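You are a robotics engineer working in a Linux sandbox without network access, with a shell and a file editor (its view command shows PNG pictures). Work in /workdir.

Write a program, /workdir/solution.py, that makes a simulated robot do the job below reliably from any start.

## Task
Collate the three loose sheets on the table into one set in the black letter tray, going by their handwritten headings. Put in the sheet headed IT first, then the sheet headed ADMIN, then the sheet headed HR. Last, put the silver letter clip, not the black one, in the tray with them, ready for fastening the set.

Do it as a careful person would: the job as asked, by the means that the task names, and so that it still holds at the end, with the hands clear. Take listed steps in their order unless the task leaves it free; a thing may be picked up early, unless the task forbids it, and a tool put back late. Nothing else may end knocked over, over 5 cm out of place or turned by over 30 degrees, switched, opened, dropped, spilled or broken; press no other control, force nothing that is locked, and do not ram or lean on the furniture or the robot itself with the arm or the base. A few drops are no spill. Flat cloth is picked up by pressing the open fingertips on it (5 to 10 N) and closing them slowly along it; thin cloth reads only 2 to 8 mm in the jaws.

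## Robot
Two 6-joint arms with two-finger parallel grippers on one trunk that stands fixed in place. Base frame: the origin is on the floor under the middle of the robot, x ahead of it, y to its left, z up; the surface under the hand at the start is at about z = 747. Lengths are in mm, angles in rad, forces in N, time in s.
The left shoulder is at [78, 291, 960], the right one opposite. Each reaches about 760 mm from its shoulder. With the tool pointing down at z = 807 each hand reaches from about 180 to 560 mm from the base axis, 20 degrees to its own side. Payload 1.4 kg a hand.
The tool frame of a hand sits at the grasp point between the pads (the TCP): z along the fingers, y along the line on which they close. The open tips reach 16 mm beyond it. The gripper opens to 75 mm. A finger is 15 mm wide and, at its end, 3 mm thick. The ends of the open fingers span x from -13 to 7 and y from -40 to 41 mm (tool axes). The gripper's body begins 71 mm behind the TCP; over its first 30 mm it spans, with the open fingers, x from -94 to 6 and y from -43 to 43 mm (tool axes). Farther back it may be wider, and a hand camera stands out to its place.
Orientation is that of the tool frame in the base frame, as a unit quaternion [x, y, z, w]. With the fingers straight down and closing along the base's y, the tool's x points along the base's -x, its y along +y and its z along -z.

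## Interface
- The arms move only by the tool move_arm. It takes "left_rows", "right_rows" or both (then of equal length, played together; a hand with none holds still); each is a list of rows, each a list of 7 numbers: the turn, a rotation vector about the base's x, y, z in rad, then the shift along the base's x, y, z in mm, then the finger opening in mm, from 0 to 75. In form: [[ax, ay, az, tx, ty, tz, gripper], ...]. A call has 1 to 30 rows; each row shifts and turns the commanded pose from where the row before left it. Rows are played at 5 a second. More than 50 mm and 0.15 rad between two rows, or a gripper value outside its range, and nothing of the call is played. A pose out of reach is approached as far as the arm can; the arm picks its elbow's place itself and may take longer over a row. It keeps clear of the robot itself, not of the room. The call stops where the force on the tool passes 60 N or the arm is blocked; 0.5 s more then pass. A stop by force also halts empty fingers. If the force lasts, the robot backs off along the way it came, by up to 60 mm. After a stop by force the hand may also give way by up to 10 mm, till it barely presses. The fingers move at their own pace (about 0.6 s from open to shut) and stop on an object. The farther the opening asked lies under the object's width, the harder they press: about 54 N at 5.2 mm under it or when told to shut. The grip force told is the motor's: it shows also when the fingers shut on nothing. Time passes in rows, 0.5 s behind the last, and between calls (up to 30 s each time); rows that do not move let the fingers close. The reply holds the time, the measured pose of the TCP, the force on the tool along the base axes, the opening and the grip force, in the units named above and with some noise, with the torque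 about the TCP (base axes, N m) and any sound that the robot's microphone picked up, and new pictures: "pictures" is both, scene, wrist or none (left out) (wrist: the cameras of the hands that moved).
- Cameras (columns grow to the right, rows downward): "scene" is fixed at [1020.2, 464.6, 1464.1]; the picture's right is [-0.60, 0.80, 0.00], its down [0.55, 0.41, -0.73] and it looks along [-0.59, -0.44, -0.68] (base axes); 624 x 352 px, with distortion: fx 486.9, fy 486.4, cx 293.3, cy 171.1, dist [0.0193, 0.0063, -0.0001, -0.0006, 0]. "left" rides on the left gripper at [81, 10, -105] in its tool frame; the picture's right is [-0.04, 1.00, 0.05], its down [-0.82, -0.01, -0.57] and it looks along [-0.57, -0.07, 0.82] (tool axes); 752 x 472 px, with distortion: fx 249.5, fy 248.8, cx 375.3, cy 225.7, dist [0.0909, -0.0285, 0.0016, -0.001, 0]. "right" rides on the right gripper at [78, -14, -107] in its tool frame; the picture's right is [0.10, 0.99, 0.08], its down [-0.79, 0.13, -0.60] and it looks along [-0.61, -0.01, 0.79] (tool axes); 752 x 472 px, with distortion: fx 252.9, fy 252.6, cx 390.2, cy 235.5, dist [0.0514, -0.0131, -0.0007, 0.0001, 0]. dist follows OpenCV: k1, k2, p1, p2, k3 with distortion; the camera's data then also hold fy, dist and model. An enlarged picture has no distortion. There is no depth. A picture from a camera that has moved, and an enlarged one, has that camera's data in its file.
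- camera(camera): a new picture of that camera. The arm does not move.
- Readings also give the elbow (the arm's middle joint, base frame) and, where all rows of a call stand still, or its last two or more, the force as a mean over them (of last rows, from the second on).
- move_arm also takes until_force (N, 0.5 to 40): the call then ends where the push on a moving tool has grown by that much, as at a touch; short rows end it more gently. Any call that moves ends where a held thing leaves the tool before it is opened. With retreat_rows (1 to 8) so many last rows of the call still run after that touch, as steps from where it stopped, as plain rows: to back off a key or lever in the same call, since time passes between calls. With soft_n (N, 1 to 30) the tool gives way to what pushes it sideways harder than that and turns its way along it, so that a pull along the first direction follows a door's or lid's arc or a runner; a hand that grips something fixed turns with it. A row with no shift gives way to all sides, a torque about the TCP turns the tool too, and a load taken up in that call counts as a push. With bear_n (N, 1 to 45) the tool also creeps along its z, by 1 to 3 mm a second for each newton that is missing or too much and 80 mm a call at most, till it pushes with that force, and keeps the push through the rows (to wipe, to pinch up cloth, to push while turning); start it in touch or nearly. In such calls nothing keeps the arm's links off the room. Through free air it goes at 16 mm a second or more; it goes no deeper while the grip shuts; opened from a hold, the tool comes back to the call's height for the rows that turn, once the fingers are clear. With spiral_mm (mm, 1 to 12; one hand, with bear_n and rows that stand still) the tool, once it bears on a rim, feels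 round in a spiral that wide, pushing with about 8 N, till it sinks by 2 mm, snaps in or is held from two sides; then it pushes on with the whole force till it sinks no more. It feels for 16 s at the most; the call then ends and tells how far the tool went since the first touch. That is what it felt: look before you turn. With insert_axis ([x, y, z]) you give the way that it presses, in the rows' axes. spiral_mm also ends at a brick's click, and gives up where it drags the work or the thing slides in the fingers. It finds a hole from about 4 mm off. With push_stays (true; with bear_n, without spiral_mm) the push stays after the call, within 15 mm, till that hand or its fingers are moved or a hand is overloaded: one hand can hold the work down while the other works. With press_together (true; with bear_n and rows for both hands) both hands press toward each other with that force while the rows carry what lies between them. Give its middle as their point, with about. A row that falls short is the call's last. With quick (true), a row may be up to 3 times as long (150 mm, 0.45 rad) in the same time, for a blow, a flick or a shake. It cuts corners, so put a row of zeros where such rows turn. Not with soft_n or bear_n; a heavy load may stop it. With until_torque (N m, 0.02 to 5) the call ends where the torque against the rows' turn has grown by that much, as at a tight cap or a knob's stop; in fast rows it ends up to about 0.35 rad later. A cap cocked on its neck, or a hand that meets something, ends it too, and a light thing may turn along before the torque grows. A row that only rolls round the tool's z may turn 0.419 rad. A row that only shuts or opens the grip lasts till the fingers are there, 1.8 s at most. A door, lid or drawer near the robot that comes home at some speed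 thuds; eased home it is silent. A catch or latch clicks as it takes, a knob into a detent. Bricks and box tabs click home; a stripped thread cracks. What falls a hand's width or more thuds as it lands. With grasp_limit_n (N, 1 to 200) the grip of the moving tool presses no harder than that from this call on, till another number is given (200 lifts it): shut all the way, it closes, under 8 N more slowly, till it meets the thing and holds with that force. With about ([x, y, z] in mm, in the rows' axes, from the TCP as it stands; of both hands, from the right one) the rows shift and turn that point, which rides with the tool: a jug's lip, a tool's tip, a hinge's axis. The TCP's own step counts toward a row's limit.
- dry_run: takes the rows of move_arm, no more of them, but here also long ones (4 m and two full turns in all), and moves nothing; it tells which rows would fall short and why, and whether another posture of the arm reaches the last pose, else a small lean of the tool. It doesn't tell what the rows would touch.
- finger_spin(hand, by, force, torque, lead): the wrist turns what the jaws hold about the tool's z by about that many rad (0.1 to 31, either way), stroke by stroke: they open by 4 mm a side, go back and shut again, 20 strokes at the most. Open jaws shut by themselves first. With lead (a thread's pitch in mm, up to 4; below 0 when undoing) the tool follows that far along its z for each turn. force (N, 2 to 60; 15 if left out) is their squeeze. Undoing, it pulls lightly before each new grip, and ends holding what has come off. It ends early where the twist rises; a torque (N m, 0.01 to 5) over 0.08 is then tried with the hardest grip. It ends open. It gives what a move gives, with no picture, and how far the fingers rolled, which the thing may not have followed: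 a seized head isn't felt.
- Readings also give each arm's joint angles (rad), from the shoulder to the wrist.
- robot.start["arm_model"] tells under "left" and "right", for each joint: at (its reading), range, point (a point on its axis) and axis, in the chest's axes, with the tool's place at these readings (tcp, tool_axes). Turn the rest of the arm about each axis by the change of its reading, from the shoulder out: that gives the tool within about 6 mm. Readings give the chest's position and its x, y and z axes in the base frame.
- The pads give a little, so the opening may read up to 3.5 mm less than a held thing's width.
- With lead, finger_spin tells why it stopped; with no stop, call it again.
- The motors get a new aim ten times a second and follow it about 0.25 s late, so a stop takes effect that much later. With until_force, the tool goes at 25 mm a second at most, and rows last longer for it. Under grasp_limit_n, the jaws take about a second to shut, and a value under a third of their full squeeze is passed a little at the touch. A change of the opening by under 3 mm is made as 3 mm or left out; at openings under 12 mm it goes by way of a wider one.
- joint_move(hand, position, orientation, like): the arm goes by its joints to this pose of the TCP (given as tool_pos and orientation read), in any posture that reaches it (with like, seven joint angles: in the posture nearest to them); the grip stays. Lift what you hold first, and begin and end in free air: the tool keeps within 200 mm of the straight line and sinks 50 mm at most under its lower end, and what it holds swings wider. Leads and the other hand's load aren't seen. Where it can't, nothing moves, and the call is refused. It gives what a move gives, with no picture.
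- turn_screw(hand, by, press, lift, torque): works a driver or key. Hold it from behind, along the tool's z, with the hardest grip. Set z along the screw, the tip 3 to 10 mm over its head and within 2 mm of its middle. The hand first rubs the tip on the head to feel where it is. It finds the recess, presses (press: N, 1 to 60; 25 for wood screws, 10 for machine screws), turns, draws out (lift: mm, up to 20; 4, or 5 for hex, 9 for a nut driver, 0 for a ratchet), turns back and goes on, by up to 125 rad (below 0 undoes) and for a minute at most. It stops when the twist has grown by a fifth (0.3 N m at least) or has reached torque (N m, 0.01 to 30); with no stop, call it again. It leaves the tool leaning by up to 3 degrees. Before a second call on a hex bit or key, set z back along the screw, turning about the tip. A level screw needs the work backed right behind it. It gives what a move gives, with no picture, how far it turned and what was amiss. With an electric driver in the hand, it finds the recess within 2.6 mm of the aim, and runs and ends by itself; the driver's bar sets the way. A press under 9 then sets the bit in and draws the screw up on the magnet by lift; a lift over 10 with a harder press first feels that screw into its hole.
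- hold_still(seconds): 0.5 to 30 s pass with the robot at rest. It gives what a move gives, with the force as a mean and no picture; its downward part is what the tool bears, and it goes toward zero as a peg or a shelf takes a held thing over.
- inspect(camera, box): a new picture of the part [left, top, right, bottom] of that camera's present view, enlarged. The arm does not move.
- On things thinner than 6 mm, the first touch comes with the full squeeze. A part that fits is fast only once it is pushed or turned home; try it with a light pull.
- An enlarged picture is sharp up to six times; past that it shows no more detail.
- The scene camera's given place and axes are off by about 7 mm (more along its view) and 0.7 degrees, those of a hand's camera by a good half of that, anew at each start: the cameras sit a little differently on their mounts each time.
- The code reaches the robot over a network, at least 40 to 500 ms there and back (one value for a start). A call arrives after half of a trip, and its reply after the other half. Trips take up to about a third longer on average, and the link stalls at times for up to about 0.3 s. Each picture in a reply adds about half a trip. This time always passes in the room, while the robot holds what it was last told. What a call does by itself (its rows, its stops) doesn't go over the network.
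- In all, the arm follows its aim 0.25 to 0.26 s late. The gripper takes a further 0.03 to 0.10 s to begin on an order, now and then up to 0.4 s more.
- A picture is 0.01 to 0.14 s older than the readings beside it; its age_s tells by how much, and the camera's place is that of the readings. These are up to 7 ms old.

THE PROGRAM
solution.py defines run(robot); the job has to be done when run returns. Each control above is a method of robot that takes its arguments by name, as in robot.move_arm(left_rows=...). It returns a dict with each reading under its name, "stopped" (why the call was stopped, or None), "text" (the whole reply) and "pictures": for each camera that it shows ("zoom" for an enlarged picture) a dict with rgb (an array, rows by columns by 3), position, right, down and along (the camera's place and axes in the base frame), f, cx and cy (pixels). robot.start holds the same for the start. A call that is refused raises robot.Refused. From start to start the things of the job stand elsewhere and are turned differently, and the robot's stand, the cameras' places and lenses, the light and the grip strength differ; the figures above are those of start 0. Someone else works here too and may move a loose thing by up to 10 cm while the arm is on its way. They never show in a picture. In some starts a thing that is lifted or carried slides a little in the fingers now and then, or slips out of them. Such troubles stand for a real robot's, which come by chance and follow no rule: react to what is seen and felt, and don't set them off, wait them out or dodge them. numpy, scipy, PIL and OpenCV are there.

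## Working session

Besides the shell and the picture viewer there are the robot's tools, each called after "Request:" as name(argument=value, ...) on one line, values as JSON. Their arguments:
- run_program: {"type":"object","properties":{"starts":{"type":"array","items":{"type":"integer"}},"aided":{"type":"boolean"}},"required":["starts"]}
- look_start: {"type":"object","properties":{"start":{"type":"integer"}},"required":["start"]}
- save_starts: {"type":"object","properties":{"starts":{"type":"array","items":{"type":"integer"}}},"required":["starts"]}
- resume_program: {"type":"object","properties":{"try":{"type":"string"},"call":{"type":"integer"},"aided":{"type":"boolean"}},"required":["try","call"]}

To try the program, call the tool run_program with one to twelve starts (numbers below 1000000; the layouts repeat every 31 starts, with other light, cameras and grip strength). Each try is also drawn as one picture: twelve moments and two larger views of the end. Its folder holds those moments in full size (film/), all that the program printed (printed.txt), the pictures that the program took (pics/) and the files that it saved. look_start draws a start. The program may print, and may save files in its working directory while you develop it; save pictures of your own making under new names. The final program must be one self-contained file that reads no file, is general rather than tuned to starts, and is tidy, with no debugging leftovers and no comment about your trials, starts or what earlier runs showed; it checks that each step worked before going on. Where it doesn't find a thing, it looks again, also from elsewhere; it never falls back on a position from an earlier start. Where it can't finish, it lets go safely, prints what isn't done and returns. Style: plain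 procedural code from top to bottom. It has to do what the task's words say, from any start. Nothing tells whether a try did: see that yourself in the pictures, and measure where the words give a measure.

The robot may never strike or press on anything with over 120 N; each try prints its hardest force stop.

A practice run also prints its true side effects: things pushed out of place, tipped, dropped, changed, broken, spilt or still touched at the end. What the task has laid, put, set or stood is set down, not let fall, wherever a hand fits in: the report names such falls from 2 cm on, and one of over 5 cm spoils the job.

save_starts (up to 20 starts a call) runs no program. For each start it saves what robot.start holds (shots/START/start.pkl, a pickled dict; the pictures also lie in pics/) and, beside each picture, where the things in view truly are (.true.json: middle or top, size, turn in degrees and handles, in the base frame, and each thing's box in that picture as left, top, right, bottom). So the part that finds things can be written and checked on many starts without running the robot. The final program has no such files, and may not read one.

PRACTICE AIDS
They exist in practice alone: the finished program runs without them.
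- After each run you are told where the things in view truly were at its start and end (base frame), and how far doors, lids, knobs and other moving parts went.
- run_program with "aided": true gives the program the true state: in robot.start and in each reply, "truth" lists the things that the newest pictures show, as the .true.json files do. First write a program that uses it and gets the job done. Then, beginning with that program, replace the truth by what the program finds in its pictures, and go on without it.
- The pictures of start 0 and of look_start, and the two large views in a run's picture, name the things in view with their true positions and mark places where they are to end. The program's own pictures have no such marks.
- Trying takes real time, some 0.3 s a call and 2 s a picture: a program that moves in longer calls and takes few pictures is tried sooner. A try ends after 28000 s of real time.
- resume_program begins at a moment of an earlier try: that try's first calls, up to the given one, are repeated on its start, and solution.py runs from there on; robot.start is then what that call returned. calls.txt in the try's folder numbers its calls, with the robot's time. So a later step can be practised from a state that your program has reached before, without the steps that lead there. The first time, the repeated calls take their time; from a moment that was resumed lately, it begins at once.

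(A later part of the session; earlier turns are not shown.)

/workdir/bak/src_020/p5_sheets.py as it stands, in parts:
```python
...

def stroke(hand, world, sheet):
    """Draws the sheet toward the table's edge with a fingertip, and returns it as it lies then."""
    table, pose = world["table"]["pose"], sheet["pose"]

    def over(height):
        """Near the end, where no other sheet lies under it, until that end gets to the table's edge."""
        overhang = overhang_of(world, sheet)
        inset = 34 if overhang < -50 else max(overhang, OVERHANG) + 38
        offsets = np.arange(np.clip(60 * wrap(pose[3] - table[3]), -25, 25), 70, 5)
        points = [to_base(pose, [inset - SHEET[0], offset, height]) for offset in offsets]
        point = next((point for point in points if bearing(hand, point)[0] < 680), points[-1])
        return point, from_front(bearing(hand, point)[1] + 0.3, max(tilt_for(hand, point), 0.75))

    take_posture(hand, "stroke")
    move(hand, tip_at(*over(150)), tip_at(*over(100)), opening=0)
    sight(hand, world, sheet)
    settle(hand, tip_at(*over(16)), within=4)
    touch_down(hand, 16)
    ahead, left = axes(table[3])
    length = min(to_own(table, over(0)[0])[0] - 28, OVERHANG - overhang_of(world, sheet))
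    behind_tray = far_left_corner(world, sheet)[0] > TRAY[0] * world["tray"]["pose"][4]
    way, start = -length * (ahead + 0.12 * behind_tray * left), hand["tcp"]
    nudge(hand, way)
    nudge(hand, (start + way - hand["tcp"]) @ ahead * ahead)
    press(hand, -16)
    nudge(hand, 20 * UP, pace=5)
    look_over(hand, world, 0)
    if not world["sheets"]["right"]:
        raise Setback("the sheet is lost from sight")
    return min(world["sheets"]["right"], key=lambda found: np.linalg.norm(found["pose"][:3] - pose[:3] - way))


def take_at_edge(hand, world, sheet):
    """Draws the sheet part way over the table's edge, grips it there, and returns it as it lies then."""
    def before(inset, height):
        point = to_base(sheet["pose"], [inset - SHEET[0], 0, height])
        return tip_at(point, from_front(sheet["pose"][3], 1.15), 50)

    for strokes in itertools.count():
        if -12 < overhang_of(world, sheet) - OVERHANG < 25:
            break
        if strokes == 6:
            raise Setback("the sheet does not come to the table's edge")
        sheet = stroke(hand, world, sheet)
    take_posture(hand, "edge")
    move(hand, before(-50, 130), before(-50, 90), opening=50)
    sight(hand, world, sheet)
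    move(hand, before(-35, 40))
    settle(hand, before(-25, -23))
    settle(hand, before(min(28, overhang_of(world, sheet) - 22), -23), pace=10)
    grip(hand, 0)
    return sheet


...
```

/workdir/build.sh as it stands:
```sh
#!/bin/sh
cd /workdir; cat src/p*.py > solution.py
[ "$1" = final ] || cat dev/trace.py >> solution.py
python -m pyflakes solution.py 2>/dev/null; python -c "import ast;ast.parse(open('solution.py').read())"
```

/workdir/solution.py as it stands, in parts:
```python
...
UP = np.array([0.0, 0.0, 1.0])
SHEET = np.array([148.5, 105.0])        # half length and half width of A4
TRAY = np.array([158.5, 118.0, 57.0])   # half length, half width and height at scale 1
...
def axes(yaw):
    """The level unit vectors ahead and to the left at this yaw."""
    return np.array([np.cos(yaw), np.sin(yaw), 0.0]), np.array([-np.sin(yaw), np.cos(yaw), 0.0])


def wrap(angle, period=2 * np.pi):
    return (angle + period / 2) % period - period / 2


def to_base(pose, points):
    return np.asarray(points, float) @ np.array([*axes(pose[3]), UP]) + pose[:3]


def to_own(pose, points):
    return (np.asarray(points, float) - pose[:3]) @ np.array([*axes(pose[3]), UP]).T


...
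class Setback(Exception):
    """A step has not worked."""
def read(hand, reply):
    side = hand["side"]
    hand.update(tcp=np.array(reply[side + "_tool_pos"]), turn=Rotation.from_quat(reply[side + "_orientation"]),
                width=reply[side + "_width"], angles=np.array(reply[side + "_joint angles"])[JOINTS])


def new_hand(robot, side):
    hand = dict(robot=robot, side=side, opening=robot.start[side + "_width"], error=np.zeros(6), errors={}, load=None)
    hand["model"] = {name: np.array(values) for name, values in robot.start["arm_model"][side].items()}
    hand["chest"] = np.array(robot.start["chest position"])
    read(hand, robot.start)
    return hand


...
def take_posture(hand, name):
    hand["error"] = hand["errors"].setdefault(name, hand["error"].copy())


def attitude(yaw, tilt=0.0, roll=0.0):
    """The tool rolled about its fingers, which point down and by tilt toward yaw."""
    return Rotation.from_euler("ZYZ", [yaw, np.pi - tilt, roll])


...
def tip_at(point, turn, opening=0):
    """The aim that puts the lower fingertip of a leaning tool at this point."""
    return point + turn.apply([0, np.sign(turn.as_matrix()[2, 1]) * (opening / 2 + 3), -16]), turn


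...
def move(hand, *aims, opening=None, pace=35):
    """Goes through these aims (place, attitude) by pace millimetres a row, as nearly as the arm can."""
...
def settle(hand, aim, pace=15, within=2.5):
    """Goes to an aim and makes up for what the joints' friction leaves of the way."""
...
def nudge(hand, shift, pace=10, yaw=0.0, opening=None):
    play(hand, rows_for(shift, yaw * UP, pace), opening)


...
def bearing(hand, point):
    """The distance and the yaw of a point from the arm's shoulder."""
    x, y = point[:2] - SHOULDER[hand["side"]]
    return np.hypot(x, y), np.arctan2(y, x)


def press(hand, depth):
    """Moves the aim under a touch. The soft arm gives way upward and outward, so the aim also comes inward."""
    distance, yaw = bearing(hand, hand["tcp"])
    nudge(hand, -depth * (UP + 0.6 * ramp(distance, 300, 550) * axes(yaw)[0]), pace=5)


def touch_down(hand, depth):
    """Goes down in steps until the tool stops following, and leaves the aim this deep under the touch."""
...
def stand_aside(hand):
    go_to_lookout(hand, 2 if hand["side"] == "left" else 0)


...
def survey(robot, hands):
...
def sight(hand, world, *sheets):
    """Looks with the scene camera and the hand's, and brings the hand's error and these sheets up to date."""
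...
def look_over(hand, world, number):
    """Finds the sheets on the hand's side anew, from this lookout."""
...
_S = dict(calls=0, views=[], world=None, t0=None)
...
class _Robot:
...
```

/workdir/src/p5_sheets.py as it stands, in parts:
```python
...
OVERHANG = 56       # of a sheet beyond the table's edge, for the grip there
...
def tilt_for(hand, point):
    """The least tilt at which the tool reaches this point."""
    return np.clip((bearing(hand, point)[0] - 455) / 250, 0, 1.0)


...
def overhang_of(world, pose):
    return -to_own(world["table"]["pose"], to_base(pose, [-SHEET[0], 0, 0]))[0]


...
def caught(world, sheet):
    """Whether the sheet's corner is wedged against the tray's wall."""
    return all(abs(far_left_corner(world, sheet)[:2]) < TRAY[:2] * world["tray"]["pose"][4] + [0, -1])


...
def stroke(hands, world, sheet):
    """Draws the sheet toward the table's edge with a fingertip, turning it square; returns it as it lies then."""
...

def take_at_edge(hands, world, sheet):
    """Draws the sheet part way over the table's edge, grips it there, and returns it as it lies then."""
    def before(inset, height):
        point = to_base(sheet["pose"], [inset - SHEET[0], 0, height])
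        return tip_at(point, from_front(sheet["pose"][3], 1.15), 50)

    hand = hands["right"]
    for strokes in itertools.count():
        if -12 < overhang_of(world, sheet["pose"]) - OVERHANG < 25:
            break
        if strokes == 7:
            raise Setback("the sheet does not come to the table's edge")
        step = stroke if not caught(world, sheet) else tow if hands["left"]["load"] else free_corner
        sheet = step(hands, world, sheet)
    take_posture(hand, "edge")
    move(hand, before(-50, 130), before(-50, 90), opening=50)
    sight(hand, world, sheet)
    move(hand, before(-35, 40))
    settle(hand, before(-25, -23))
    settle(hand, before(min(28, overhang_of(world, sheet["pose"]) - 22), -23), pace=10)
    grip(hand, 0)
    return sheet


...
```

```bash
cd /workdir && cat > dev/tr.sh <<'E'
#!/bin/sh
# TRUE lines: tag, tray, chosen sheets (1=IT 2=ADMIN 3=HR)
python3 - "$@" <<'P'
import sys,re
for l in open(f'/workdir/runs/{sys.argv[1]}/log.txt'):
    if l.startswith('## TRUE'):
        w=l.split();print(*w[2:5],*[w[4+int(i)] for i in sys.argv[2] if len(w)>4+int(i)])
    elif 'setback' in l or 'MOVED' in l or 'stopped' in l: print(l.strip()[:170])
P
E
chmod +x dev/tr.sh; for s in 8 7 19 21; do echo == $s; dev/tr.sh 021_start$s 2; done
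```

```text
== 8
survey [507,54,754] 39 [[-157,-219,1],[-83,-415,0],[195,-311,1],[120,-117,14]]1.0
scoop [507,54,754] 39 [[-157,-219,1],[-83,-415,0],[195,-311,1],[120,-117,14]]1.0
file_sheet [507,54,754] 39 [[-157,-219,1],[-83,-415,0],[195,-312,1],[122,-115,7]]1.0
## MOVED v35 tray(501,90,761 37.0 s1.132) by [-2,-7] 0.61>0.88
free_corner [502,90,754] 37 [[-179,-274,1],[-61,-448,0],[184,-279,0],[59,-121,33]]1.0
tow [471,58,754] 6 [[37,-371,2],[245,-407,1],[285,-156,74],[78,-129,67]]0.9
setback: the left hand does not get to where it is needed
== 7
survey [506,110,755] 47 [[-158,-228,1],[-79,-422,0],[196,-311,1],[117,-117,6]]1.0
scoop [506,110,755] 47 [[-158,-228,1],[-79,-422,0],[196,-311,1],[117,-117,6]]1.0
file_sheet [506,110,755] 47 [[-158,-228,1],[-79,-422,0],[196,-311,1],[117,-117,6]]1.0
## MOVED v35 tray(494,141,758 44.5 s1.093) by [-8,-5] 0.36>0.77
free_corner [492,141,755] 44 [[-150,-257,1],[-49,-441,0],[211,-298,1],[109,-114,4]]1.0
## MOVED v38 tray(437,68,758 21.5 s1.093) by [4,-7] 0.42>0.82
tow [436,71,755] 21 [[-133,-279,1],[-15,-453,0],[230,-284,1],[112,-112,4]]1.0
tow [441,74,755] 14 [[-133,-278,-5],[-16,-452,-6],[231,-286,0],[113,-113,4]]1.0
take_at_edge [439,74,755] 13 [[-118,-281,40],[-6,-450,21],[236,-283,0],[116,-112,4]]0.99
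## MOVED v45 tray(442,66,758 12.9 s1.093) by [-2,-6] 0.09>0.14
put_tray_back [491,108,755] 43 [[-131,-79,322],[-206,-258,364],[-72,-366,138],[1,-178,97]]0.52
## MOVED v46 tray(495,106,758 44.4 s1.093) by [-10,8] 0.43>0.86
file_sheet [491,108,755] 43 [[-160,96,5],[-162,-110,9],[135,-115,5],[135,92,16]]1.0
stroke [491,108,755] 43 [[-160,96,5],[-162,-110,9],[135,-115,5],[135,92,16]]1.0
stroke [491,108,755] 43 [[-160,96,5],[-162,-110,9],[135,-115,5],[135,92,16]]1.0
take_at_edge [491,108,755] 43 [[-160,96,5],[-162,-110,9],[135,-115,5],[135,92,16]]1.0
file_sheet [491,108,755] 43 [[-160,96,6],[-162,-110,14],[135,-115,4],[136,93,12]]1.0
take_clip [491,108,755] 43 [[-160,96,6],[-162,-110,14],[135,-115,4],[136,93,12]]1.0
add_clip [491,108,755] 43 [[-169,86,5],[-163,-120,13],[133,-115,4],[128,93,12]]1.0
== 19
survey [524,28,752] 40 [[-153,-217,1],[-81,-414,0],[198,-310,0],[123,-116,15]]1.0
scoop [524,28,752] 40 [[-153,-217,1],[-81,-414,0],[198,-310,0],[123,-116,15]]1.0
file_sheet [524,28,752] 40 [[-153,-217,1],[-81,-414,0],[198,-310,0],[123,-116,15]]1.0
## MOVED v38 tray(519,60,753 37.7 s1.125) by [-9,-6] 0.36>0.72
free_corner [515,57,752] 37 [[-143,-239,1],[-51,-428,0],[217,-297,1],[123,-115,19]]1.0
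## MOVED v41 tray(438,-20,753 18.0 s1.125) by [4,-8] 0.39>0.76
tow [436,-22,752] 19 [[-134,-257,1],[-28,-439,0],[228,-290,0],[120,-121,24]]1.0
tow [441,-23,752] 11 [[-129,-261,-7],[-19,-440,-7],[234,-286,0],[121,-119,25]]1.0
## MOVED v46 sheet(552,-274,753 41.9) by [7,0] 0.45>0.55
take_at_edge [439,-22,752] 11 [[-127,-262,15],[-18,-440,17],[234,-288,0],[123,-121,25]]1.0
put_tray_back [507,24,752] 34 [[-94,-92,378],[-182,-282,378],[-101,-321,115],[0,-150,127]]0.35
## MOVED v49 tray(519,28,753 37.0 s1.125) by [-6,4] 0.21>0.51
## MOVED v50 tray(513,29,753 34.7 s1.125) by [-4,4] 0.64>0.98
file_sheet [511,27,752] 34 [[-169,97,4],[-162,-111,10],[135,-102,4],[118,96,29]]1.0
stroke [511,27,752] 34 [[-169,97,4],[-162,-111,10],[135,-102,4],[118,96,29]]1.0
stroke [511,27,752] 34 [[-169,97,4],[-162,-111,10],[135,-102,4],[118,96,29]]1.0
take_at_edge [511,27,752] 34 [[-169,97,4],[-162,-111,10],[135,-102,4],[118,96,29]]1.0
file_sheet [511,27,752] 34 [[-165,100,4],[-161,-108,7],[136,-105,4],[126,99,23]]1.0
setback: the clip is not in the fingers
== 21
survey [482,164,757] 49 [[-152,-223,2],[-74,-418,0],[202,-308,1],[123,-116,17]]1.0
take_clip [482,164,757] 49 [[-152,-223,2],[-74,-418,0],[202,-308,1],[123,-116,17]]1.0
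scoop [482,164,757] 49 [[-152,-223,2],[-74,-418,0],[202,-308,1],[123,-116,17]]1.0
file_sheet [482,164,757] 49 [[-152,-223,2],[-74,-418,0],[202,-308,1],[123,-116,17]]1.0
## MOVED v39 tray(476,195,758 49.5 s1.133) by [2,-7] 0.63>0.87
free_corner [479,199,757] 49 [[-192,-265,2],[-80,-443,0],[171,-285,1],[54,-120,32]]1.0
## MOVED v42 tray(446,155,758 18.4 s1.133) by [6,0] 0.60>0.74
tow [449,160,757] 19 [[23,-371,2],[228,-417,1],[286,-160,65],[78,-130,68]]0.92
## MOVED v45 tray(464,186,758 -29.4 s1.133) by [-8,-9] 0.12>0.54
tow [463,188,757] -26 [[71,-377,-3],[281,-386,-1],[281,-143,94],[75,-128,68]]0.87
## MOVED v48 tray(479,198,758 -41.1 s1.133) by [4,-9] 0.35>0.56
tow [480,196,757] -38 [[76,-373,-15],[285,-380,-15],[285,-138,92],[79,-126,68]]0.85
take_at_edge [480,197,757] -38 [[74,-375,15],[283,-383,16],[287,-138,91],[79,-127,68]]0.83
put_tray_back [475,179,757] 50 [[-64,73,360],[-239,-40,383],[-213,-143,135],[-40,-28,105]]0.37
## MOVED v53 tray(477,170,758 48.5 s1.133) by [5,9] 0.19>0.56
file_sheet [475,179,757] 50 [[-171,104,6],[-177,-104,24],[118,-116,5],[126,94,10]]1.0
stroke [475,179,757] 50 [[-171,104,6],[-177,-104,24],[118,-116,5],[126,94,10]]1.0
stroke [475,179,757] 50 [[-171,104,6],[-177,-104,24],[118,-116,5],[126,94,10]]1.0
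take_at_edge [475,179,757] 50 [[-171,104,6],[-177,-104,24],[118,-116,5],[126,94,10]]1.0
file_sheet [475,179,757] 50 [[-170,105,6],[-177,-104,22],[118,-115,5],[125,95,10]]1.0
take_clip [475,179,757] 50 [[-170,105,6],[-177,-104,22],[118,-115,5],[125,95,10]]1.0
add_clip [475,179,757] 50 [[-171,98,6],[-171,-112,5],[126,-112,5],[126,98,10]]1.0
```

View /workdir/runs/021_start8/film.png

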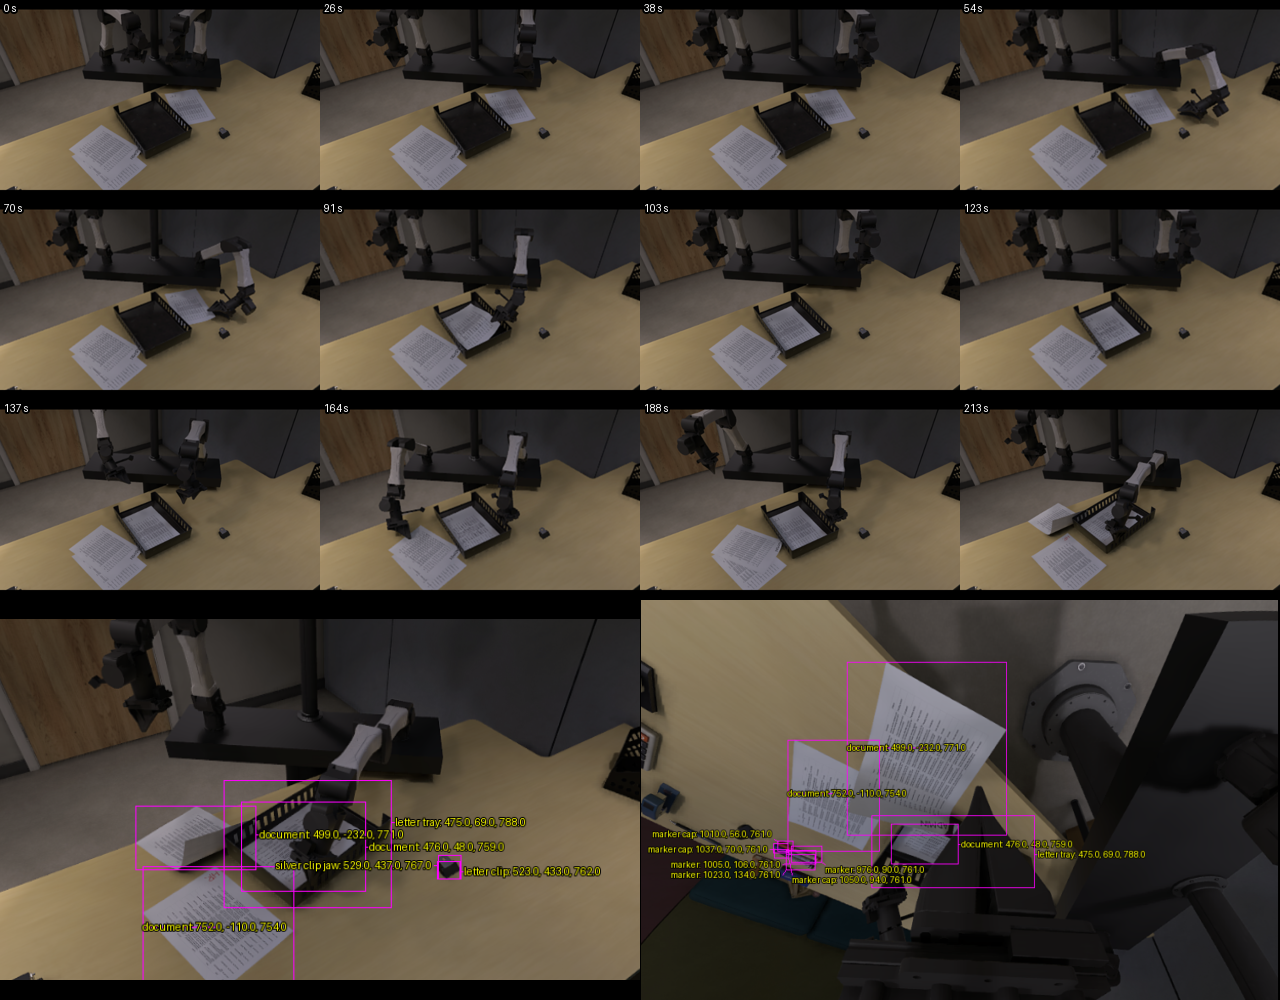

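```bash
cd /workdir && python - <<'E'
p=open('src/p5_sheets.py').read()
a=p.index('def pin');b=p.index('def take_at_edge')
new='''def stroke(hand, world, sheet):
    """Draws the sheet toward the table's edge with a fingertip, and returns it as it lies then.

    A free sheet is turned square on the way. A caught one is drawn by its left margin and straight
    along the tray, since its corner slides along the wall only under a pull that runs nearly that way.
    """
    table, tray, pose = world["table"]["pose"], world["tray"]["pose"], sheet["pose"]
    ahead, left = axes(table[3])

    def over(height):
        """Near the end, where no other sheet lies under it, until that end gets to the table's edge."""
        overhang = overhang_of(world, pose)
        inset = 34 if overhang < -50 else max(overhang, OVERHANG) + 38
        if caught(world, sheet):
            points = [to_base(pose, [inset + 30 * (overhang >= -50) - SHEET[0], SHEET[1] - 22, height])]
        else:
            points = [to_base(pose, [inset - SHEET[0], offset, height]) for offset in range(0, 70, 5)]
        point = next((point for point in points if bearing(hand, point)[0] < 680), points[-1])
        return point, attitude(bearing(hand, point)[1] + 0.15, max(tilt_for(hand, point), 0.75), -np.pi / 2)

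    take_posture(hand, "stroke")
    move(hand, tip_at(*over(150)), tip_at(*over(100)), opening=0)
    sight(hand, world, sheet)
    settle(hand, tip_at(*over(16)), within=4)
    touch_down(hand, 16)
    point = over(0)[0]
    if caught(world, sheet):
        way, turn = (overhang_of(world, pose) - OVERHANG) * (ahead + 0.04 * left), 0
    else:
        lane = to_own(table, tray[:3])[1] - TRAY[1] * tray[4] - 45 - SHEET[1]
        goal = np.r_[to_base(table, [SHEET[0] - OVERHANG, lane, 0]), table[3]]
        way, turn = to_base(goal, to_own(pose, point)) - point, wrap(table[3] - pose[3])
    way += max(0, 28 - to_own(table, point + way)[0]) * ahead
    end = hand["tcp"] + way
    nudge(hand, way, yaw=turn)
    nudge(hand, (end - hand["tcp"]) @ ahead * ahead)
    press(hand, -16)
    nudge(hand, 20 * UP, pace=5)
    look_over(hand, world, 0)
    if not world["sheets"]["right"]:
        raise Setback("the sheet is lost from sight")
    return min(world["sheets"]["right"], key=lambda found: np.linalg.norm(found["pose"][:3] - pose[:3] - way))


'''
p=p[:a]+new+p[b:]
p=p.replace('''        step = stroke if not caught(world, sheet) else tow if hands["left"]["load"] else free_corner
        sheet = step(hands, world, sheet)
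''','''        sheet = stroke(hand, world, sheet)
''').replace('+ [0, -1])','+ [0, 4])')
open('src/p5_sheets.py','w').write(p)
E
cat > dev/exp3.py <<'E'


def run(robot):
    out = sys.stdout; sys.stdout = open('log.txt', 'w', buffering=1); robot = _S['robot'] = _Robot(robot)
    hands = {side: new_hand(robot, side) for side in ("left", "right")}
    world = survey(robot, hands); stand_aside(hands['left'])
    sheet = max(world['sheets']['right'], key=lambda s: overhang_of(world, s['pose']))
    stroke(hands['right'], world, sheet)
E
./build.sh; cat dev/exp3.py >> solution.py; for s in 7 19 21; do echo == $s; dev/tr.sh 021_start$s 13 | grep -v MOVED | grep 'stroke\|file_sheet\|edge' | tail -n 6; done; dev/tr.sh 021_start8 1 | grep file
```

```text
== 7
take_at_edge [439,74,755] 13 [[-149,105,6],[-155,-105,6],[142,-113,4],[147,96,10]]1.0 [[126,-201,0],[281,-343,2],[481,-124,3],[326,17,4]]1.0
file_sheet [491,108,755] 43 [[-148,109,4],[-164,-100,6],[132,-123,4],[148,87,8]]1.0 [[-53,-227,1],[11,-427,2],[293,-338,3],[230,-138,4]]1.0
stroke [491,108,755] 43 [[-148,109,4],[-164,-100,6],[132,-123,4],[148,87,8]]1.0 [[-261,-199,1],[-248,-408,2],[49,-390,3],[36,-181,4]]1.0
stroke [491,108,755] 43 [[-148,109,4],[-164,-100,6],[132,-123,4],[148,87,8]]1.0 [[-310,-189,-10],[-300,-398,-12],[-5,-385,3],[-14,-175,4]]1.0
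take_at_edge [491,108,755] 43 [[-148,109,4],[-164,-100,6],[132,-123,4],[148,87,8]]1.0 [[-314,-191,-5],[-304,-399,-1],[-8,-386,3],[-19,-175,4]]1.0
file_sheet [491,108,755] 43 [[-148,109,5],[-164,-100,6],[132,-123,4],[148,87,5]]1.0 [[-145,111,7],[-149,-99,16],[147,-105,7],[150,105,17]]1.0
== 19
take_at_edge [439,-22,752] 11 [[-143,114,6],[-152,-96,6],[144,-109,4],[153,101,10]]1.0 [[132,-181,0],[274,-336,2],[492,-135,3],[351,19,3]]1.0
file_sheet [511,27,752] 34 [[-121,120,5],[-144,-88,6],[151,-121,4],[173,87,13]]1.0 [[-38,-218,1],[33,-416,2],[312,-317,3],[242,-120,3]]1.0
stroke [511,27,752] 34 [[-121,120,5],[-144,-88,6],[151,-121,4],[173,87,13]]1.0 [[-257,-214,1],[-235,-422,2],[60,-390,3],[38,-181,3]]1.0
stroke [511,27,752] 34 [[-121,120,5],[-144,-88,6],[151,-121,4],[173,87,13]]1.0 [[-300,-209,-8],[-280,-418,-10],[15,-390,3],[-5,-181,3]]1.0
take_at_edge [511,27,752] 34 [[-121,120,5],[-144,-88,6],[151,-121,4],[173,87,13]]1.0 [[-299,-209,11],[-282,-418,5],[14,-393,3],[-5,-183,3]]1.0
file_sheet [511,27,752] 34 [[-121,120,5],[-144,-88,6],[152,-120,4],[174,88,12]]1.0 [[-152,106,7],[-148,-104,11],[148,-99,7],[141,107,32]]1.0
== 21
take_at_edge [480,197,757] -38 [[-148,95,7],[-147,-115,7],[151,-112,5],[149,97,14]]1.0 [[234,-116,1],[440,-76,2],[383,215,4],[177,175,4]]1.0
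file_sheet [475,179,757] 50 [[-123,99,5],[-130,-111,7],[167,-121,5],[174,88,14]]1.0 [[-79,-278,1],[-12,-476,2],[270,-381,4],[202,-182,4]]1.0
stroke [475,179,757] 50 [[-123,99,5],[-130,-111,7],[167,-121,5],[174,88,14]]1.0 [[-300,-187,1],[-298,-396,2],[-1,-394,4],[-3,-184,4]]1.0
stroke [475,179,757] 50 [[-123,99,5],[-130,-111,7],[167,-121,5],[174,88,14]]1.0 [[-342,-172,-9],[-349,-382,-11],[-54,-393,4],[-46,-183,4]]1.0
take_at_edge [475,179,757] 50 [[-123,99,5],[-130,-111,7],[167,-121,5],[174,88,14]]1.0 [[-344,-173,5],[-352,-382,4],[-56,-393,4],[-49,-183,4]]1.0
file_sheet [475,179,757] 50 [[-123,99,5],[-130,-110,7],[167,-121,5],[174,88,13]]1.0 [[-148,102,6],[-144,-107,15],[153,-103,7],[148,107,16]]1.0
file_sheet [507,54,754] 39 [[-143,84,6],[-135,-126,7],[161,-115,7],[154,94,10]]1.0
```

Request:
run_program(starts=[7,19,8,21,14], aided=true)

```text
start 7: the program ran to its end; ended at 70 s after 32 calls; force stops 0; side effects: none; picture: runs/022_start7/film.png
truly, at the start (base frame, mm): document middle [289.0, 273.0, 755.0], its own corners [[108.0, 287.0, 757.0], [216.0, 107.0, 757.0], [471.0, 259.0, 755.0], [363.0, 439.0, 761.0]], 100% lying open; tray top [506.0, 110.0, 759.0], turned -43.0 degrees; document middle [716.0, -60.0, 756.0], its own corners [[565.0, -161.0, 756.0], [761.0, -236.0, 755.0], [867.0, 41.0, 756.0], [671.0, 116.0, 761.0]], 100% lying open; document middle [772.0, -16.0, 755.0], its own corners [[608.0, -95.0, 755.0], [791.0, -197.0, 757.0], [936.0, 62.0, 758.0], [753.0, 164.0, 759.0]], 100% lying open; letter clip middle [499.0, 402.0, 763.0], turned 132.0 degrees; silver clip jaw middle [504.0, 407.0, 768.0], turned to -0.0 degrees (shut 0.0, open 30.0); letter tray middle [506.0, 110.0, 788.0], turned -43.0 degrees
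truly, at the end (base frame, mm): document middle [289.0, 273.0, 755.0], its own corners [[107.0, 286.0, 757.0], [216.0, 107.0, 757.0], [470.0, 261.0, 755.0], [361.0, 440.0, 761.0]], 100% lying open; tray top [505.0, 114.0, 759.0], turned -44.0 degrees; document middle [624.0, -152.0, 756.0], its own corners [[478.0, -260.0, 756.0], [677.0, -325.0, 755.0], [770.0, -43.0, 755.0], [570.0, 22.0, 759.0]], 100% lying open; document middle [772.0, -16.0, 755.0], its own corners [[608.0, -95.0, 755.0], [791.0, -197.0, 757.0], [936.0, 62.0, 758.0], [753.0, 164.0, 759.0]], 100% lying open; letter clip middle [499.0, 402.0, 763.0], turned 132.0 degrees; silver clip jaw middle [504.0, 407.0, 768.0], turned to -0.0 degrees (shut 0.0, open 30.0); letter tray middle [505.0, 114.0, 788.0], turned -44.0 degrees
truly, parts that move: silver clip jaw turns from 0 (shut) to 30 (open) degrees: -0 at the start, -0 to -0 on the way, -0 at the end

start 19: the program crashed; ended at 44 s after 17 calls; force stops 0; side effects: in tray is still touched; picture: runs/022_start19/film.png
truly, at the start (base frame, mm): document middle [328.0, 214.0, 752.0], its own corners [[150.0, 250.0, 753.0], [235.0, 58.0, 754.0], [506.0, 178.0, 756.0], [421.0, 370.0, 758.0]], 100% lying open; tray top [524.0, 28.0, 756.0], turned -50.0 degrees; document middle [710.0, -160.0, 753.0], its own corners [[546.0, -237.0, 753.0], [728.0, -341.0, 752.0], [875.0, -82.0, 752.0], [693.0, 18.0, 767.0]], 100% lying open; document middle [774.0, -128.0, 752.0], its own corners [[602.0, -187.0, 752.0], [772.0, -309.0, 754.0], [946.0, -68.0, 755.0], [775.0, 54.0, 755.0]], 100% lying open; letter clip middle [637.0, 373.0, 759.0], turned 162.0 degrees; letter tray middle [524.0, 28.0, 786.0], turned -50.0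 degrees
truly, at the end (base frame, mm): document middle [328.0, 214.0, 752.0], its own corners [[150.0, 250.0, 753.0], [235.0, 58.0, 754.0], [506.0, 178.0, 756.0], [421.0, 370.0, 758.0]], 100% lying open; tray top [532.0, 31.0, 756.0], turned -48.0 degrees; document middle [710.0, -160.0, 753.0], its own corners [[546.0, -237.0, 753.0], [728.0, -341.0, 752.0], [875.0, -82.0, 752.0], [693.0, 19.0, 767.0]], 100% lying open; document middle [774.0, -128.0, 752.0], its own corners [[602.0, -187.0, 752.0], [772.0, -309.0, 754.0], [946.0, -68.0, 755.0], [775.0, 54.0, 755.0]], 100% lying open; letter clip middle [637.0, 373.0, 759.0], turned 162.0 degrees; letter tray middle [532.0, 31.0, 786.0], turned -48.0 degrees; silver clip jaw middle [639.0, 380.0, 764.0], turned to -0.0 degrees (shut 0.0, open 30.0)
truly, parts that move: silver clip jaw turns from 0 (shut) to 30 (open) degrees: -0 at the start, -0 to -0 on the way, -0 at the end
Traceback (most recent call last):
  File "solution.py", line 1106, in run
    stroke(hands['right'], world, sheet)
    ~~~~~~^^^^^^^^^^^^^^^^^^^^^^^^^^^^^^
  File "solution.py", line 1071, in g
    r = f(*a, **k); after(r, *a); return r
  File "solution.py", line 829, in stroke
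    settle(hand, tip_at(*over(16)), within=4)
    ~~~~~~^^^^^^^^^^^^^^^^^^^^^^^^^^^^^^^^^^^
  File "solution.py", line 524, in settle
    raise Setback(f"the {hand['side']} hand does not get to where it is needed")
<run_path>.Setback: the right hand does not get to where it is needed

start 8: the program crashed; ended at 49 s after 17 calls; force stops 0; side effects: in tray is still touched; picture: runs/022_start8/film.png
truly, at the start (base frame, mm): document middle [315.0, 246.0, 755.0], its own corners [[138.0, 286.0, 756.0], [218.0, 92.0, 756.0], [492.0, 206.0, 759.0], [412.0, 399.0, 760.0]], 100% lying open; tray top [507.0, 54.0, 758.0], turned -51.0 degrees; document middle [689.0, -140.0, 755.0], its own corners [[523.0, -215.0, 755.0], [704.0, -321.0, 754.0], [854.0, -65.0, 755.0], [674.0, 39.0, 768.0]], 100% lying open; document middle [752.0, -109.0, 754.0], its own corners [[578.0, -163.0, 754.0], [745.0, -290.0, 756.0], [925.0, -55.0, 757.0], [759.0, 73.0, 758.0]], 100% lying open; letter clip middle [523.0, 433.0, 762.0], turned 131.0 degrees; letter tray middle [507.0, 54.0, 788.0], turned -51.0 degrees; silver clip jaw middle [529.0, 437.0, 767.0], turned to -0.0 degrees (shut 0.0, open 30.0)
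truly, at the end (base frame, mm): document middle [312.0, 249.0, 755.0], its own corners [[134.0, 284.0, 756.0], [220.0, 92.0, 756.0], [490.0, 214.0, 759.0], [404.0, 405.0, 760.0]], 100% lying open; tray top [516.0, 68.0, 758.0], turned -48.0 degrees; document middle [685.0, -134.0, 755.0], its own corners [[522.0, -215.0, 755.0], [707.0, -315.0, 754.0], [848.0, -54.0, 755.0], [664.0, 46.0, 763.0]], 100% lying open; document middle [752.0, -109.0, 754.0], its own corners [[578.0, -163.0, 754.0], [745.0, -290.0, 756.0], [925.0, -55.0, 757.0], [759.0, 73.0, 758.0]], 100% lying open; letter clip middle [523.0, 433.0, 762.0], turned 131.0 degrees; letter tray middle [516.0, 68.0, 788.0], turned -48.0 degrees; silver clip jaw middle [529.0, 437.0, 767.0], turned to -0.0 degrees (shut 0.0, open 30.0)
truly, parts that move: silver clip jaw turns from 0 (shut) to 30 (open) degrees: -0 at the start, -0 to -0 on the way, -0 at the end
Traceback (most recent call last):
  File "solution.py", line 1106, in run
    stroke(hands['right'], world, sheet)
    ~~~~~~^^^^^^^^^^^^^^^^^^^^^^^^^^^^^^
  File "solution.py", line 1071, in g
    r = f(*a, **k); after(r, *a); return r
  File "solution.py", line 829, in stroke
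    settle(hand, tip_at(*over(16)), within=4)
    ~~~~~~^^^^^^^^^^^^^^^^^^^^^^^^^^^^^^^^^^^
  File "solution.py", line 524, in settle
    raise Setback(f"the {hand['side']} hand does not get to where it is needed")
<run_path>.Setback: the right hand does not get to where it is needed

start 21: the program crashed; ended at 45 s after 18 calls; force stops 0; side effects: in tray is still touched; picture: runs/022_start21/film.png
truly, at the start (base frame, mm): document middle [258.0, 316.0, 758.0], its own corners [[76.0, 323.0, 759.0], [191.0, 147.0, 760.0], [440.0, 310.0, 762.0], [325.0, 485.0, 763.0]], 100% lying open; tray top [482.0, 164.0, 761.0], turned -41.0 degrees; document middle [699.0, 9.0, 758.0], its own corners [[551.0, -97.0, 759.0], [749.0, -166.0, 757.0], [847.0, 115.0, 758.0], [650.0, 181.0, 774.0]], 100% lying open; document middle [753.0, 50.0, 758.0], its own corners [[593.0, -36.0, 758.0], [781.0, -130.0, 759.0], [913.0, 136.0, 761.0], [726.0, 229.0, 761.0]], 100% lying open; letter clip middle [367.0, 502.0, 765.0], turned 56.0 degrees; letter tray middle [482.0, 164.0, 791.0], turned -41.0 degrees; silver clip jaw middle [373.0, 498.0, 770.0], turned to -0.0 degrees (shut 0.0, open 30.0)
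truly, at the end (base frame, mm): document middle [256.0, 318.0, 758.0], its own corners [[74.0, 321.0, 759.0], [192.0, 147.0, 760.0], [438.0, 314.0, 762.0], [320.0, 487.0, 763.0]], 100% lying open; tray top [497.0, 182.0, 761.0], turned -37.0 degrees; document middle [696.0, 13.0, 758.0], its own corners [[550.0, -95.0, 759.0], [749.0, -162.0, 757.0], [843.0, 120.0, 758.0], [644.0, 186.0, 765.0]], 100% lying open; document middle [753.0, 50.0, 758.0], its own corners [[593.0, -36.0, 758.0], [780.0, -130.0, 759.0], [913.0, 136.0, 761.0], [726.0, 229.0, 761.0]], 100% lying open; letter clip middle [367.0, 502.0, 765.0], turned 56.0 degrees; silver clip jaw middle [373.0, 498.0, 770.0], turned to -0.0 degrees (shut 0.0, open 30.0); letter tray middle [497.0, 182.0, 791.0], turned -37.0 degrees
truly, parts that move: silver clip jaw turns from 0 (shut) to 30 (open) degrees: -0 at the start, -0 to -0 on the way, -0 at the end
Traceback (most recent call last):
  File "solution.py", line 1106, in run
    stroke(hands['right'], world, sheet)
    ~~~~~~^^^^^^^^^^^^^^^^^^^^^^^^^^^^^^
  File "solution.py", line 1071, in g
    r = f(*a, **k); after(r, *a); return r
  File "solution.py", line 829, in stroke
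    settle(hand, tip_at(*over(16)), within=4)
    ~~~~~~^^^^^^^^^^^^^^^^^^^^^^^^^^^^^^^^^^^
  File "solution.py", line 524, in settle
    raise Setback(f"the {hand['side']} hand does not get to where it is needed")
<run_path>.Setback: the right hand does not get to where it is needed

start 14: the program crashed; ended at 40 s after 17 calls; force stops 0; side effects: in tray is still touched; picture: runs/022_start14/film.png
truly, at the start (base frame, mm): document middle [297.0, 263.0, 754.0], its own corners [[117.0, 291.0, 755.0], [210.0, 103.0, 756.0], [476.0, 235.0, 758.0], [383.0, 423.0, 759.0]], 100% lying open; tray top [501.0, 84.0, 758.0], turned -48.0 degrees; document middle [693.0, -102.0, 754.0], its own corners [[531.0, -186.0, 755.0], [718.0, -282.0, 753.0], [854.0, -17.0, 754.0], [667.0, 77.0, 767.0]], 100% lying open; document middle [756.0, -63.0, 754.0], its own corners [[587.0, -128.0, 754.0], [761.0, -244.0, 755.0], [926.0, 3.0, 757.0], [751.0, 119.0, 757.0]], 100% lying open; letter clip middle [549.0, 386.0, 761.0], turned -179.0 degrees; letter tray middle [501.0, 84.0, 788.0], turned -48.0 degrees; silver clip jaw middle [549.0, 393.0, 766.0], turned to -0.0 degrees (shut 0.0, open 30.0)
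truly, at the end (base frame, mm): document middle [297.0, 263.0, 754.0], its own corners [[117.0, 291.0, 755.0], [211.0, 103.0, 756.0], [476.0, 236.0, 758.0], [382.0, 423.0, 759.0]], 100% lying open; tray top [509.0, 90.0, 758.0], turned -47.0 degrees; document middle [692.0, -101.0, 754.0], its own corners [[531.0, -185.0, 755.0], [718.0, -281.0, 753.0], [854.0, -17.0, 754.0], [667.0, 79.0, 760.0]], 100% lying open; document middle [756.0, -63.0, 754.0], its own corners [[587.0, -128.0, 754.0], [761.0, -244.0, 755.0], [926.0, 3.0, 757.0], [751.0, 119.0, 757.0]], 100% lying open; letter clip middle [549.0, 386.0, 761.0], turned -179.0 degrees; letter tray middle [509.0, 90.0, 788.0], turned -47.0 degrees; silver clip jaw middle [549.0, 393.0, 766.0], turned to -0.0 degrees (shut 0.0, open 30.0)
truly, parts that move: silver clip jaw turns from 0 (shut) to 30 (open) degrees: -0 at the start, -0 to -0 on the way, -0 at the end
Traceback (most recent call last):
  File "solution.py", line 1106, in run
    stroke(hands['right'], world, sheet)
    ~~~~~~^^^^^^^^^^^^^^^^^^^^^^^^^^^^^^
  File "solution.py", line 1071, in g
    r = f(*a, **k); after(r, *a); return r
  File "solution.py", line 829, in stroke
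    settle(hand, tip_at(*over(16)), within=4)
    ~~~~~~^^^^^^^^^^^^^^^^^^^^^^^^^^^^^^^^^^^
  File "solution.py", line 522, in settle
    nudge(hand, 0.7 * rest)
    ~~~~~^^^^^^^^^^^^^^^^^^
  File "solution.py", line 528, in nudge
    play(hand, rows_for(shift, yaw * UP, pace), opening)
    ~~~~^^^^^^^^^^^^^^^^^^^^^^^^^^^^^^^^^^^^^^^^^^^^^^^^
  File "solution.py", line 497, in play
    raise Setback(f"the {hand['side']} arm was stopped: {reply['stopped']}")
<run_path>.Setback: the right arm was stopped: stopped in row 4 (right hand): the arm was blocked (hand on something outside); the commanded pose is now the measured one
```

```bash
cd /workdir && for s in 7 8 14 19 21; do echo == $s; dev/tr.sh 022_start$s 2; done
```

```text
== 7
survey [506,110,755] 47 [[-158,-228,1],[-79,-422,0],[196,-311,1],[117,-117,6]]1.0
stroke [505,114,755] 46 [[-288,-240,1],[-196,-429,0],[71,-300,0],[-21,-111,4]]1.0
== 8
survey [507,54,754] 39 [[-157,-219,1],[-83,-415,0],[195,-311,1],[120,-117,14]]1.0
== 14
survey [501,84,753] 42 [[-158,-221,2],[-84,-417,0],[195,-311,1],[119,-116,14]]1.0
17 stroke/settle/nudge r [-16,-10,-31] -> [ 579.3 -152.2  862.9] F [-3,0,5] w 0.0 stopped in row 4 (right hand): the arm was blocked (hand on something outside); the comm
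== 19
survey [524,28,752] 40 [[-153,-217,1],[-81,-414,0],[198,-310,0],[123,-116,15]]1.0
== 21
survey [482,164,757] 49 [[-152,-223,2],[-74,-418,0],[202,-308,1],[123,-116,17]]1.0
```

```bash
cd /workdir && tail -n 9 runs/022_start19/log.txt | cut -c1-150; ls runs/022_start19/film; python -c "
import cv2
im=cv2.imread('runs/022_start19/film.png');a=im[620:860,80:400];b=im[600:,640:]
a=cv2.resize(a,None,fx=400/240,fy=400/240,interpolation=cv2.INTER_CUBIC)
import numpy as np
o=np.hstack([a,b]);o=(255*(o/255.)**.6).astype('uint8');cv2.imwrite('v/a.png',o)"
```

```text
   8 stroke/move r [205,151,-163] -> [ 577.5 -218.8  872.3] F [-1,0,2] w 0.0  
## 10 stroke r v4 v5 (0.7 0.5 -3.1|-4 10 -7) 100/53 91/0 90/0 61/55 39/35 sheet(713,-156,753 60.1)
   11 stroke/settle/move r [2,-8,-83] -> [ 585.6 -224.2  801.7] F [-3,-1,5] w 0.0  
   12 stroke/settle/nudge r [-4,-2,-8] -> [ 588.4 -223.1  803. ] F [-4,-1,8] w 0.0  
   13 stroke/settle/nudge r [-6,-2,-9] -> [ 590.2 -222.3  804.4] F [-1,0,8] w 0.0  
   14 stroke/settle/nudge r [-7,-3,-10] -> [ 591.8 -221.7  806.3] F [-1,-1,11] w 0.0  
   15 stroke/settle/nudge r [-9,-3,-12] -> [ 592.2 -221.8  809.1] F [-2,0,12] w 0.0  
   16 stroke/settle/nudge r [-9,-3,-14] -> [ 592.5 -221.2  811.8] F [-2,0,19] w 0.0  
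   17 stroke/settle/nudge r [-9,-4,-16] -> [ 595.6 -219.8  817.3] F [-4,-1,22] w 0.0  
00_0s.png
01_6s.png
02_6s.png
03_6s.png
04_29s.png
05_29s.png
06_35s.png
07_35s.png
08_36s.png
09_41s.png
10_41s.png
11_44s.png
```

View /workdir/v/a.png

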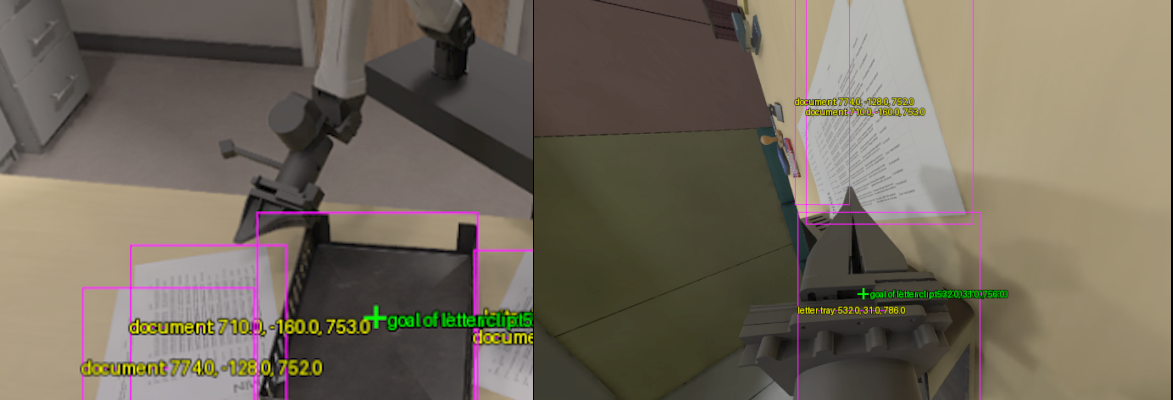

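```bash
cd /workdir && sed -i 's/return point, attitude(bearing(hand, point)\[1\] + 0.15, max(tilt_for(hand, point), 0.75), -np.pi \/ 2)/return point, from_front(bearing(hand, point)[1] + 0.45, max(tilt_for(hand, point) + 0.05, 0.55))/' src/p5_sheets.py && sed -i 's/^    stroke(hands\[.right.\], world, sheet)/    try: stroke(hands["right"], world, sheet)\n    except Setback as e: print("setback", e)/' dev/exp3.py && ./build.sh; cat dev/exp3.py >> solution.py
```

```text
(no output)
```

Request:
run_program(starts=[19,8,21], aided=true)

```text
start 19: the program ran to its end; ended at 62 s after 30 calls; force stops 0; side effects: none; picture: runs/023_start19/film.png
truly, at the start (base frame, mm): document middle [328.0, 214.0, 752.0], its own corners [[150.0, 250.0, 753.0], [235.0, 58.0, 754.0], [506.0, 178.0, 756.0], [421.0, 370.0, 758.0]], 100% lying open; tray top [524.0, 28.0, 756.0], turned -50.0 degrees; document middle [710.0, -160.0, 753.0], its own corners [[546.0, -237.0, 753.0], [728.0, -341.0, 752.0], [875.0, -82.0, 752.0], [693.0, 18.0, 767.0]], 100% lying open; document middle [774.0, -128.0, 752.0], its own corners [[602.0, -187.0, 752.0], [772.0, -309.0, 754.0], [946.0, -68.0, 755.0], [775.0, 54.0, 755.0]], 100% lying open; letter clip middle [637.0, 373.0, 759.0], turned 162.0 degrees; letter tray middle [524.0, 28.0, 786.0], turned -50.0 degrees
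truly, at the end (base frame, mm): document middle [334.0, 211.0, 752.0], its own corners [[157.0, 253.0, 753.0], [235.0, 58.0, 754.0], [510.0, 169.0, 756.0], [432.0, 363.0, 758.0]], 100% lying open; tray top [518.0, 15.0, 756.0], turned -52.0 degrees; document middle [610.0, -249.0, 752.0], its own corners [[444.0, -324.0, 753.0], [624.0, -431.0, 752.0], [776.0, -175.0, 752.0], [596.0, -73.0, 770.0]], 100% lying open; document middle [774.0, -128.0, 752.0], its own corners [[602.0, -187.0, 752.0], [772.0, -309.0, 754.0], [946.0, -68.0, 755.0], [775.0, 54.0, 755.0]], 100% lying open; letter clip middle [637.0, 373.0, 759.0], turned 162.0 degrees; silver clip jaw middle [639.0, 380.0, 764.0], turned to -0.0 degrees (shut 0.0, open 30.0)
truly, parts that move: silver clip jaw turns from 0 (shut) to 30 (open) degrees: -0 at the start, -0 to -0 on the way, -0 at the end

start 8: the program ran to its end; ended at 82 s after 34 calls; force stops 0; side effects: none; picture: runs/023_start8/film.png
truly, at the start (base frame, mm): document middle [315.0, 246.0, 755.0], its own corners [[138.0, 286.0, 756.0], [218.0, 92.0, 756.0], [492.0, 206.0, 759.0], [412.0, 399.0, 760.0]], 100% lying open; tray top [507.0, 54.0, 758.0], turned -51.0 degrees; document middle [689.0, -140.0, 755.0], its own corners [[523.0, -215.0, 755.0], [704.0, -321.0, 754.0], [854.0, -65.0, 755.0], [674.0, 39.0, 768.0]], 100% lying open; document middle [752.0, -109.0, 754.0], its own corners [[578.0, -163.0, 754.0], [745.0, -290.0, 756.0], [925.0, -55.0, 757.0], [759.0, 73.0, 758.0]], 100% lying open; letter clip middle [523.0, 433.0, 762.0], turned 131.0 degrees; letter tray middle [507.0, 54.0, 788.0], turned -51.0 degrees; silver clip jaw middle [529.0, 437.0, 767.0], turned to -0.0 degrees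 (shut 0.0, open 30.0)
truly, at the end (base frame, mm): document middle [315.0, 246.0, 755.0], its own corners [[138.0, 286.0, 756.0], [218.0, 92.0, 756.0], [492.0, 206.0, 759.0], [412.0, 399.0, 760.0]], 100% lying open; tray top [507.0, 54.0, 758.0], turned -51.0 degrees; document middle [581.0, -225.0, 755.0], its own corners [[415.0, -299.0, 755.0], [595.0, -407.0, 754.0], [748.0, -152.0, 754.0], [568.0, -45.0, 764.0]], 100% lying open; document middle [752.0, -109.0, 754.0], its own corners [[578.0, -163.0, 754.0], [745.0, -290.0, 756.0], [925.0, -55.0, 757.0], [759.0, 73.0, 758.0]], 100% lying open; letter clip middle [523.0, 433.0, 762.0], turned 131.0 degrees; silver clip jaw middle [529.0, 437.0, 767.0], turned to -0.0 degrees (shut 0.0, open 30.0); letter tray middle [507.0, 54.0, 788.0], turned -51.0 degrees
truly, parts that move: silver clip jaw turns from 0 (shut) to 30 (open) degrees: -0 at the start, -0 to -0 on the way, -0 at the end

start 21: the program ran to its end; ended at 66 s after 34 calls; force stops 0; side effects: none; picture: runs/023_start21/film.png
truly, at the start (base frame, mm): document middle [258.0, 316.0, 758.0], its own corners [[76.0, 323.0, 759.0], [191.0, 147.0, 760.0], [440.0, 310.0, 762.0], [325.0, 485.0, 763.0]], 100% lying open; tray top [482.0, 164.0, 761.0], turned -41.0 degrees; document middle [699.0, 9.0, 758.0], its own corners [[551.0, -97.0, 759.0], [749.0, -166.0, 757.0], [847.0, 115.0, 758.0], [650.0, 181.0, 774.0]], 100% lying open; document middle [753.0, 50.0, 758.0], its own corners [[593.0, -36.0, 758.0], [781.0, -130.0, 759.0], [913.0, 136.0, 761.0], [726.0, 229.0, 761.0]], 100% lying open; letter clip middle [367.0, 502.0, 765.0], turned 56.0 degrees; letter tray middle [482.0, 164.0, 791.0], turned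 -41.0 degrees; silver clip jaw middle [373.0, 498.0, 770.0], turned to -0.0 degrees (shut 0.0, open 30.0)
truly, at the end (base frame, mm): document middle [258.0, 316.0, 758.0], its own corners [[76.0, 323.0, 759.0], [191.0, 147.0, 760.0], [440.0, 310.0, 762.0], [325.0, 485.0, 763.0]], 100% lying open; tray top [482.0, 164.0, 761.0], turned -41.0 degrees; document middle [608.0, -98.0, 758.0], its own corners [[459.0, -202.0, 759.0], [657.0, -273.0, 757.0], [756.0, 7.0, 758.0], [559.0, 76.0, 770.0]], 100% lying open; document middle [753.0, 50.0, 758.0], its own corners [[593.0, -36.0, 757.0], [780.0, -130.0, 759.0], [913.0, 136.0, 761.0], [726.0, 229.0, 761.0]], 100% lying open; letter clip middle [367.0, 502.0, 765.0], turned 56.0 degrees; silver clip jaw middle [373.0, 498.0, 770.0], turned to -0.0 degrees (shut 0.0, open 30.0); letter tray middle [482.0, 164.0, 791.0], turned -41.0 degrees
truly, parts that move: silver clip jaw turns from 0 (shut) to 30 (open) degrees: -0 at the start, -0 to -0 on the way, -0 at the end
```

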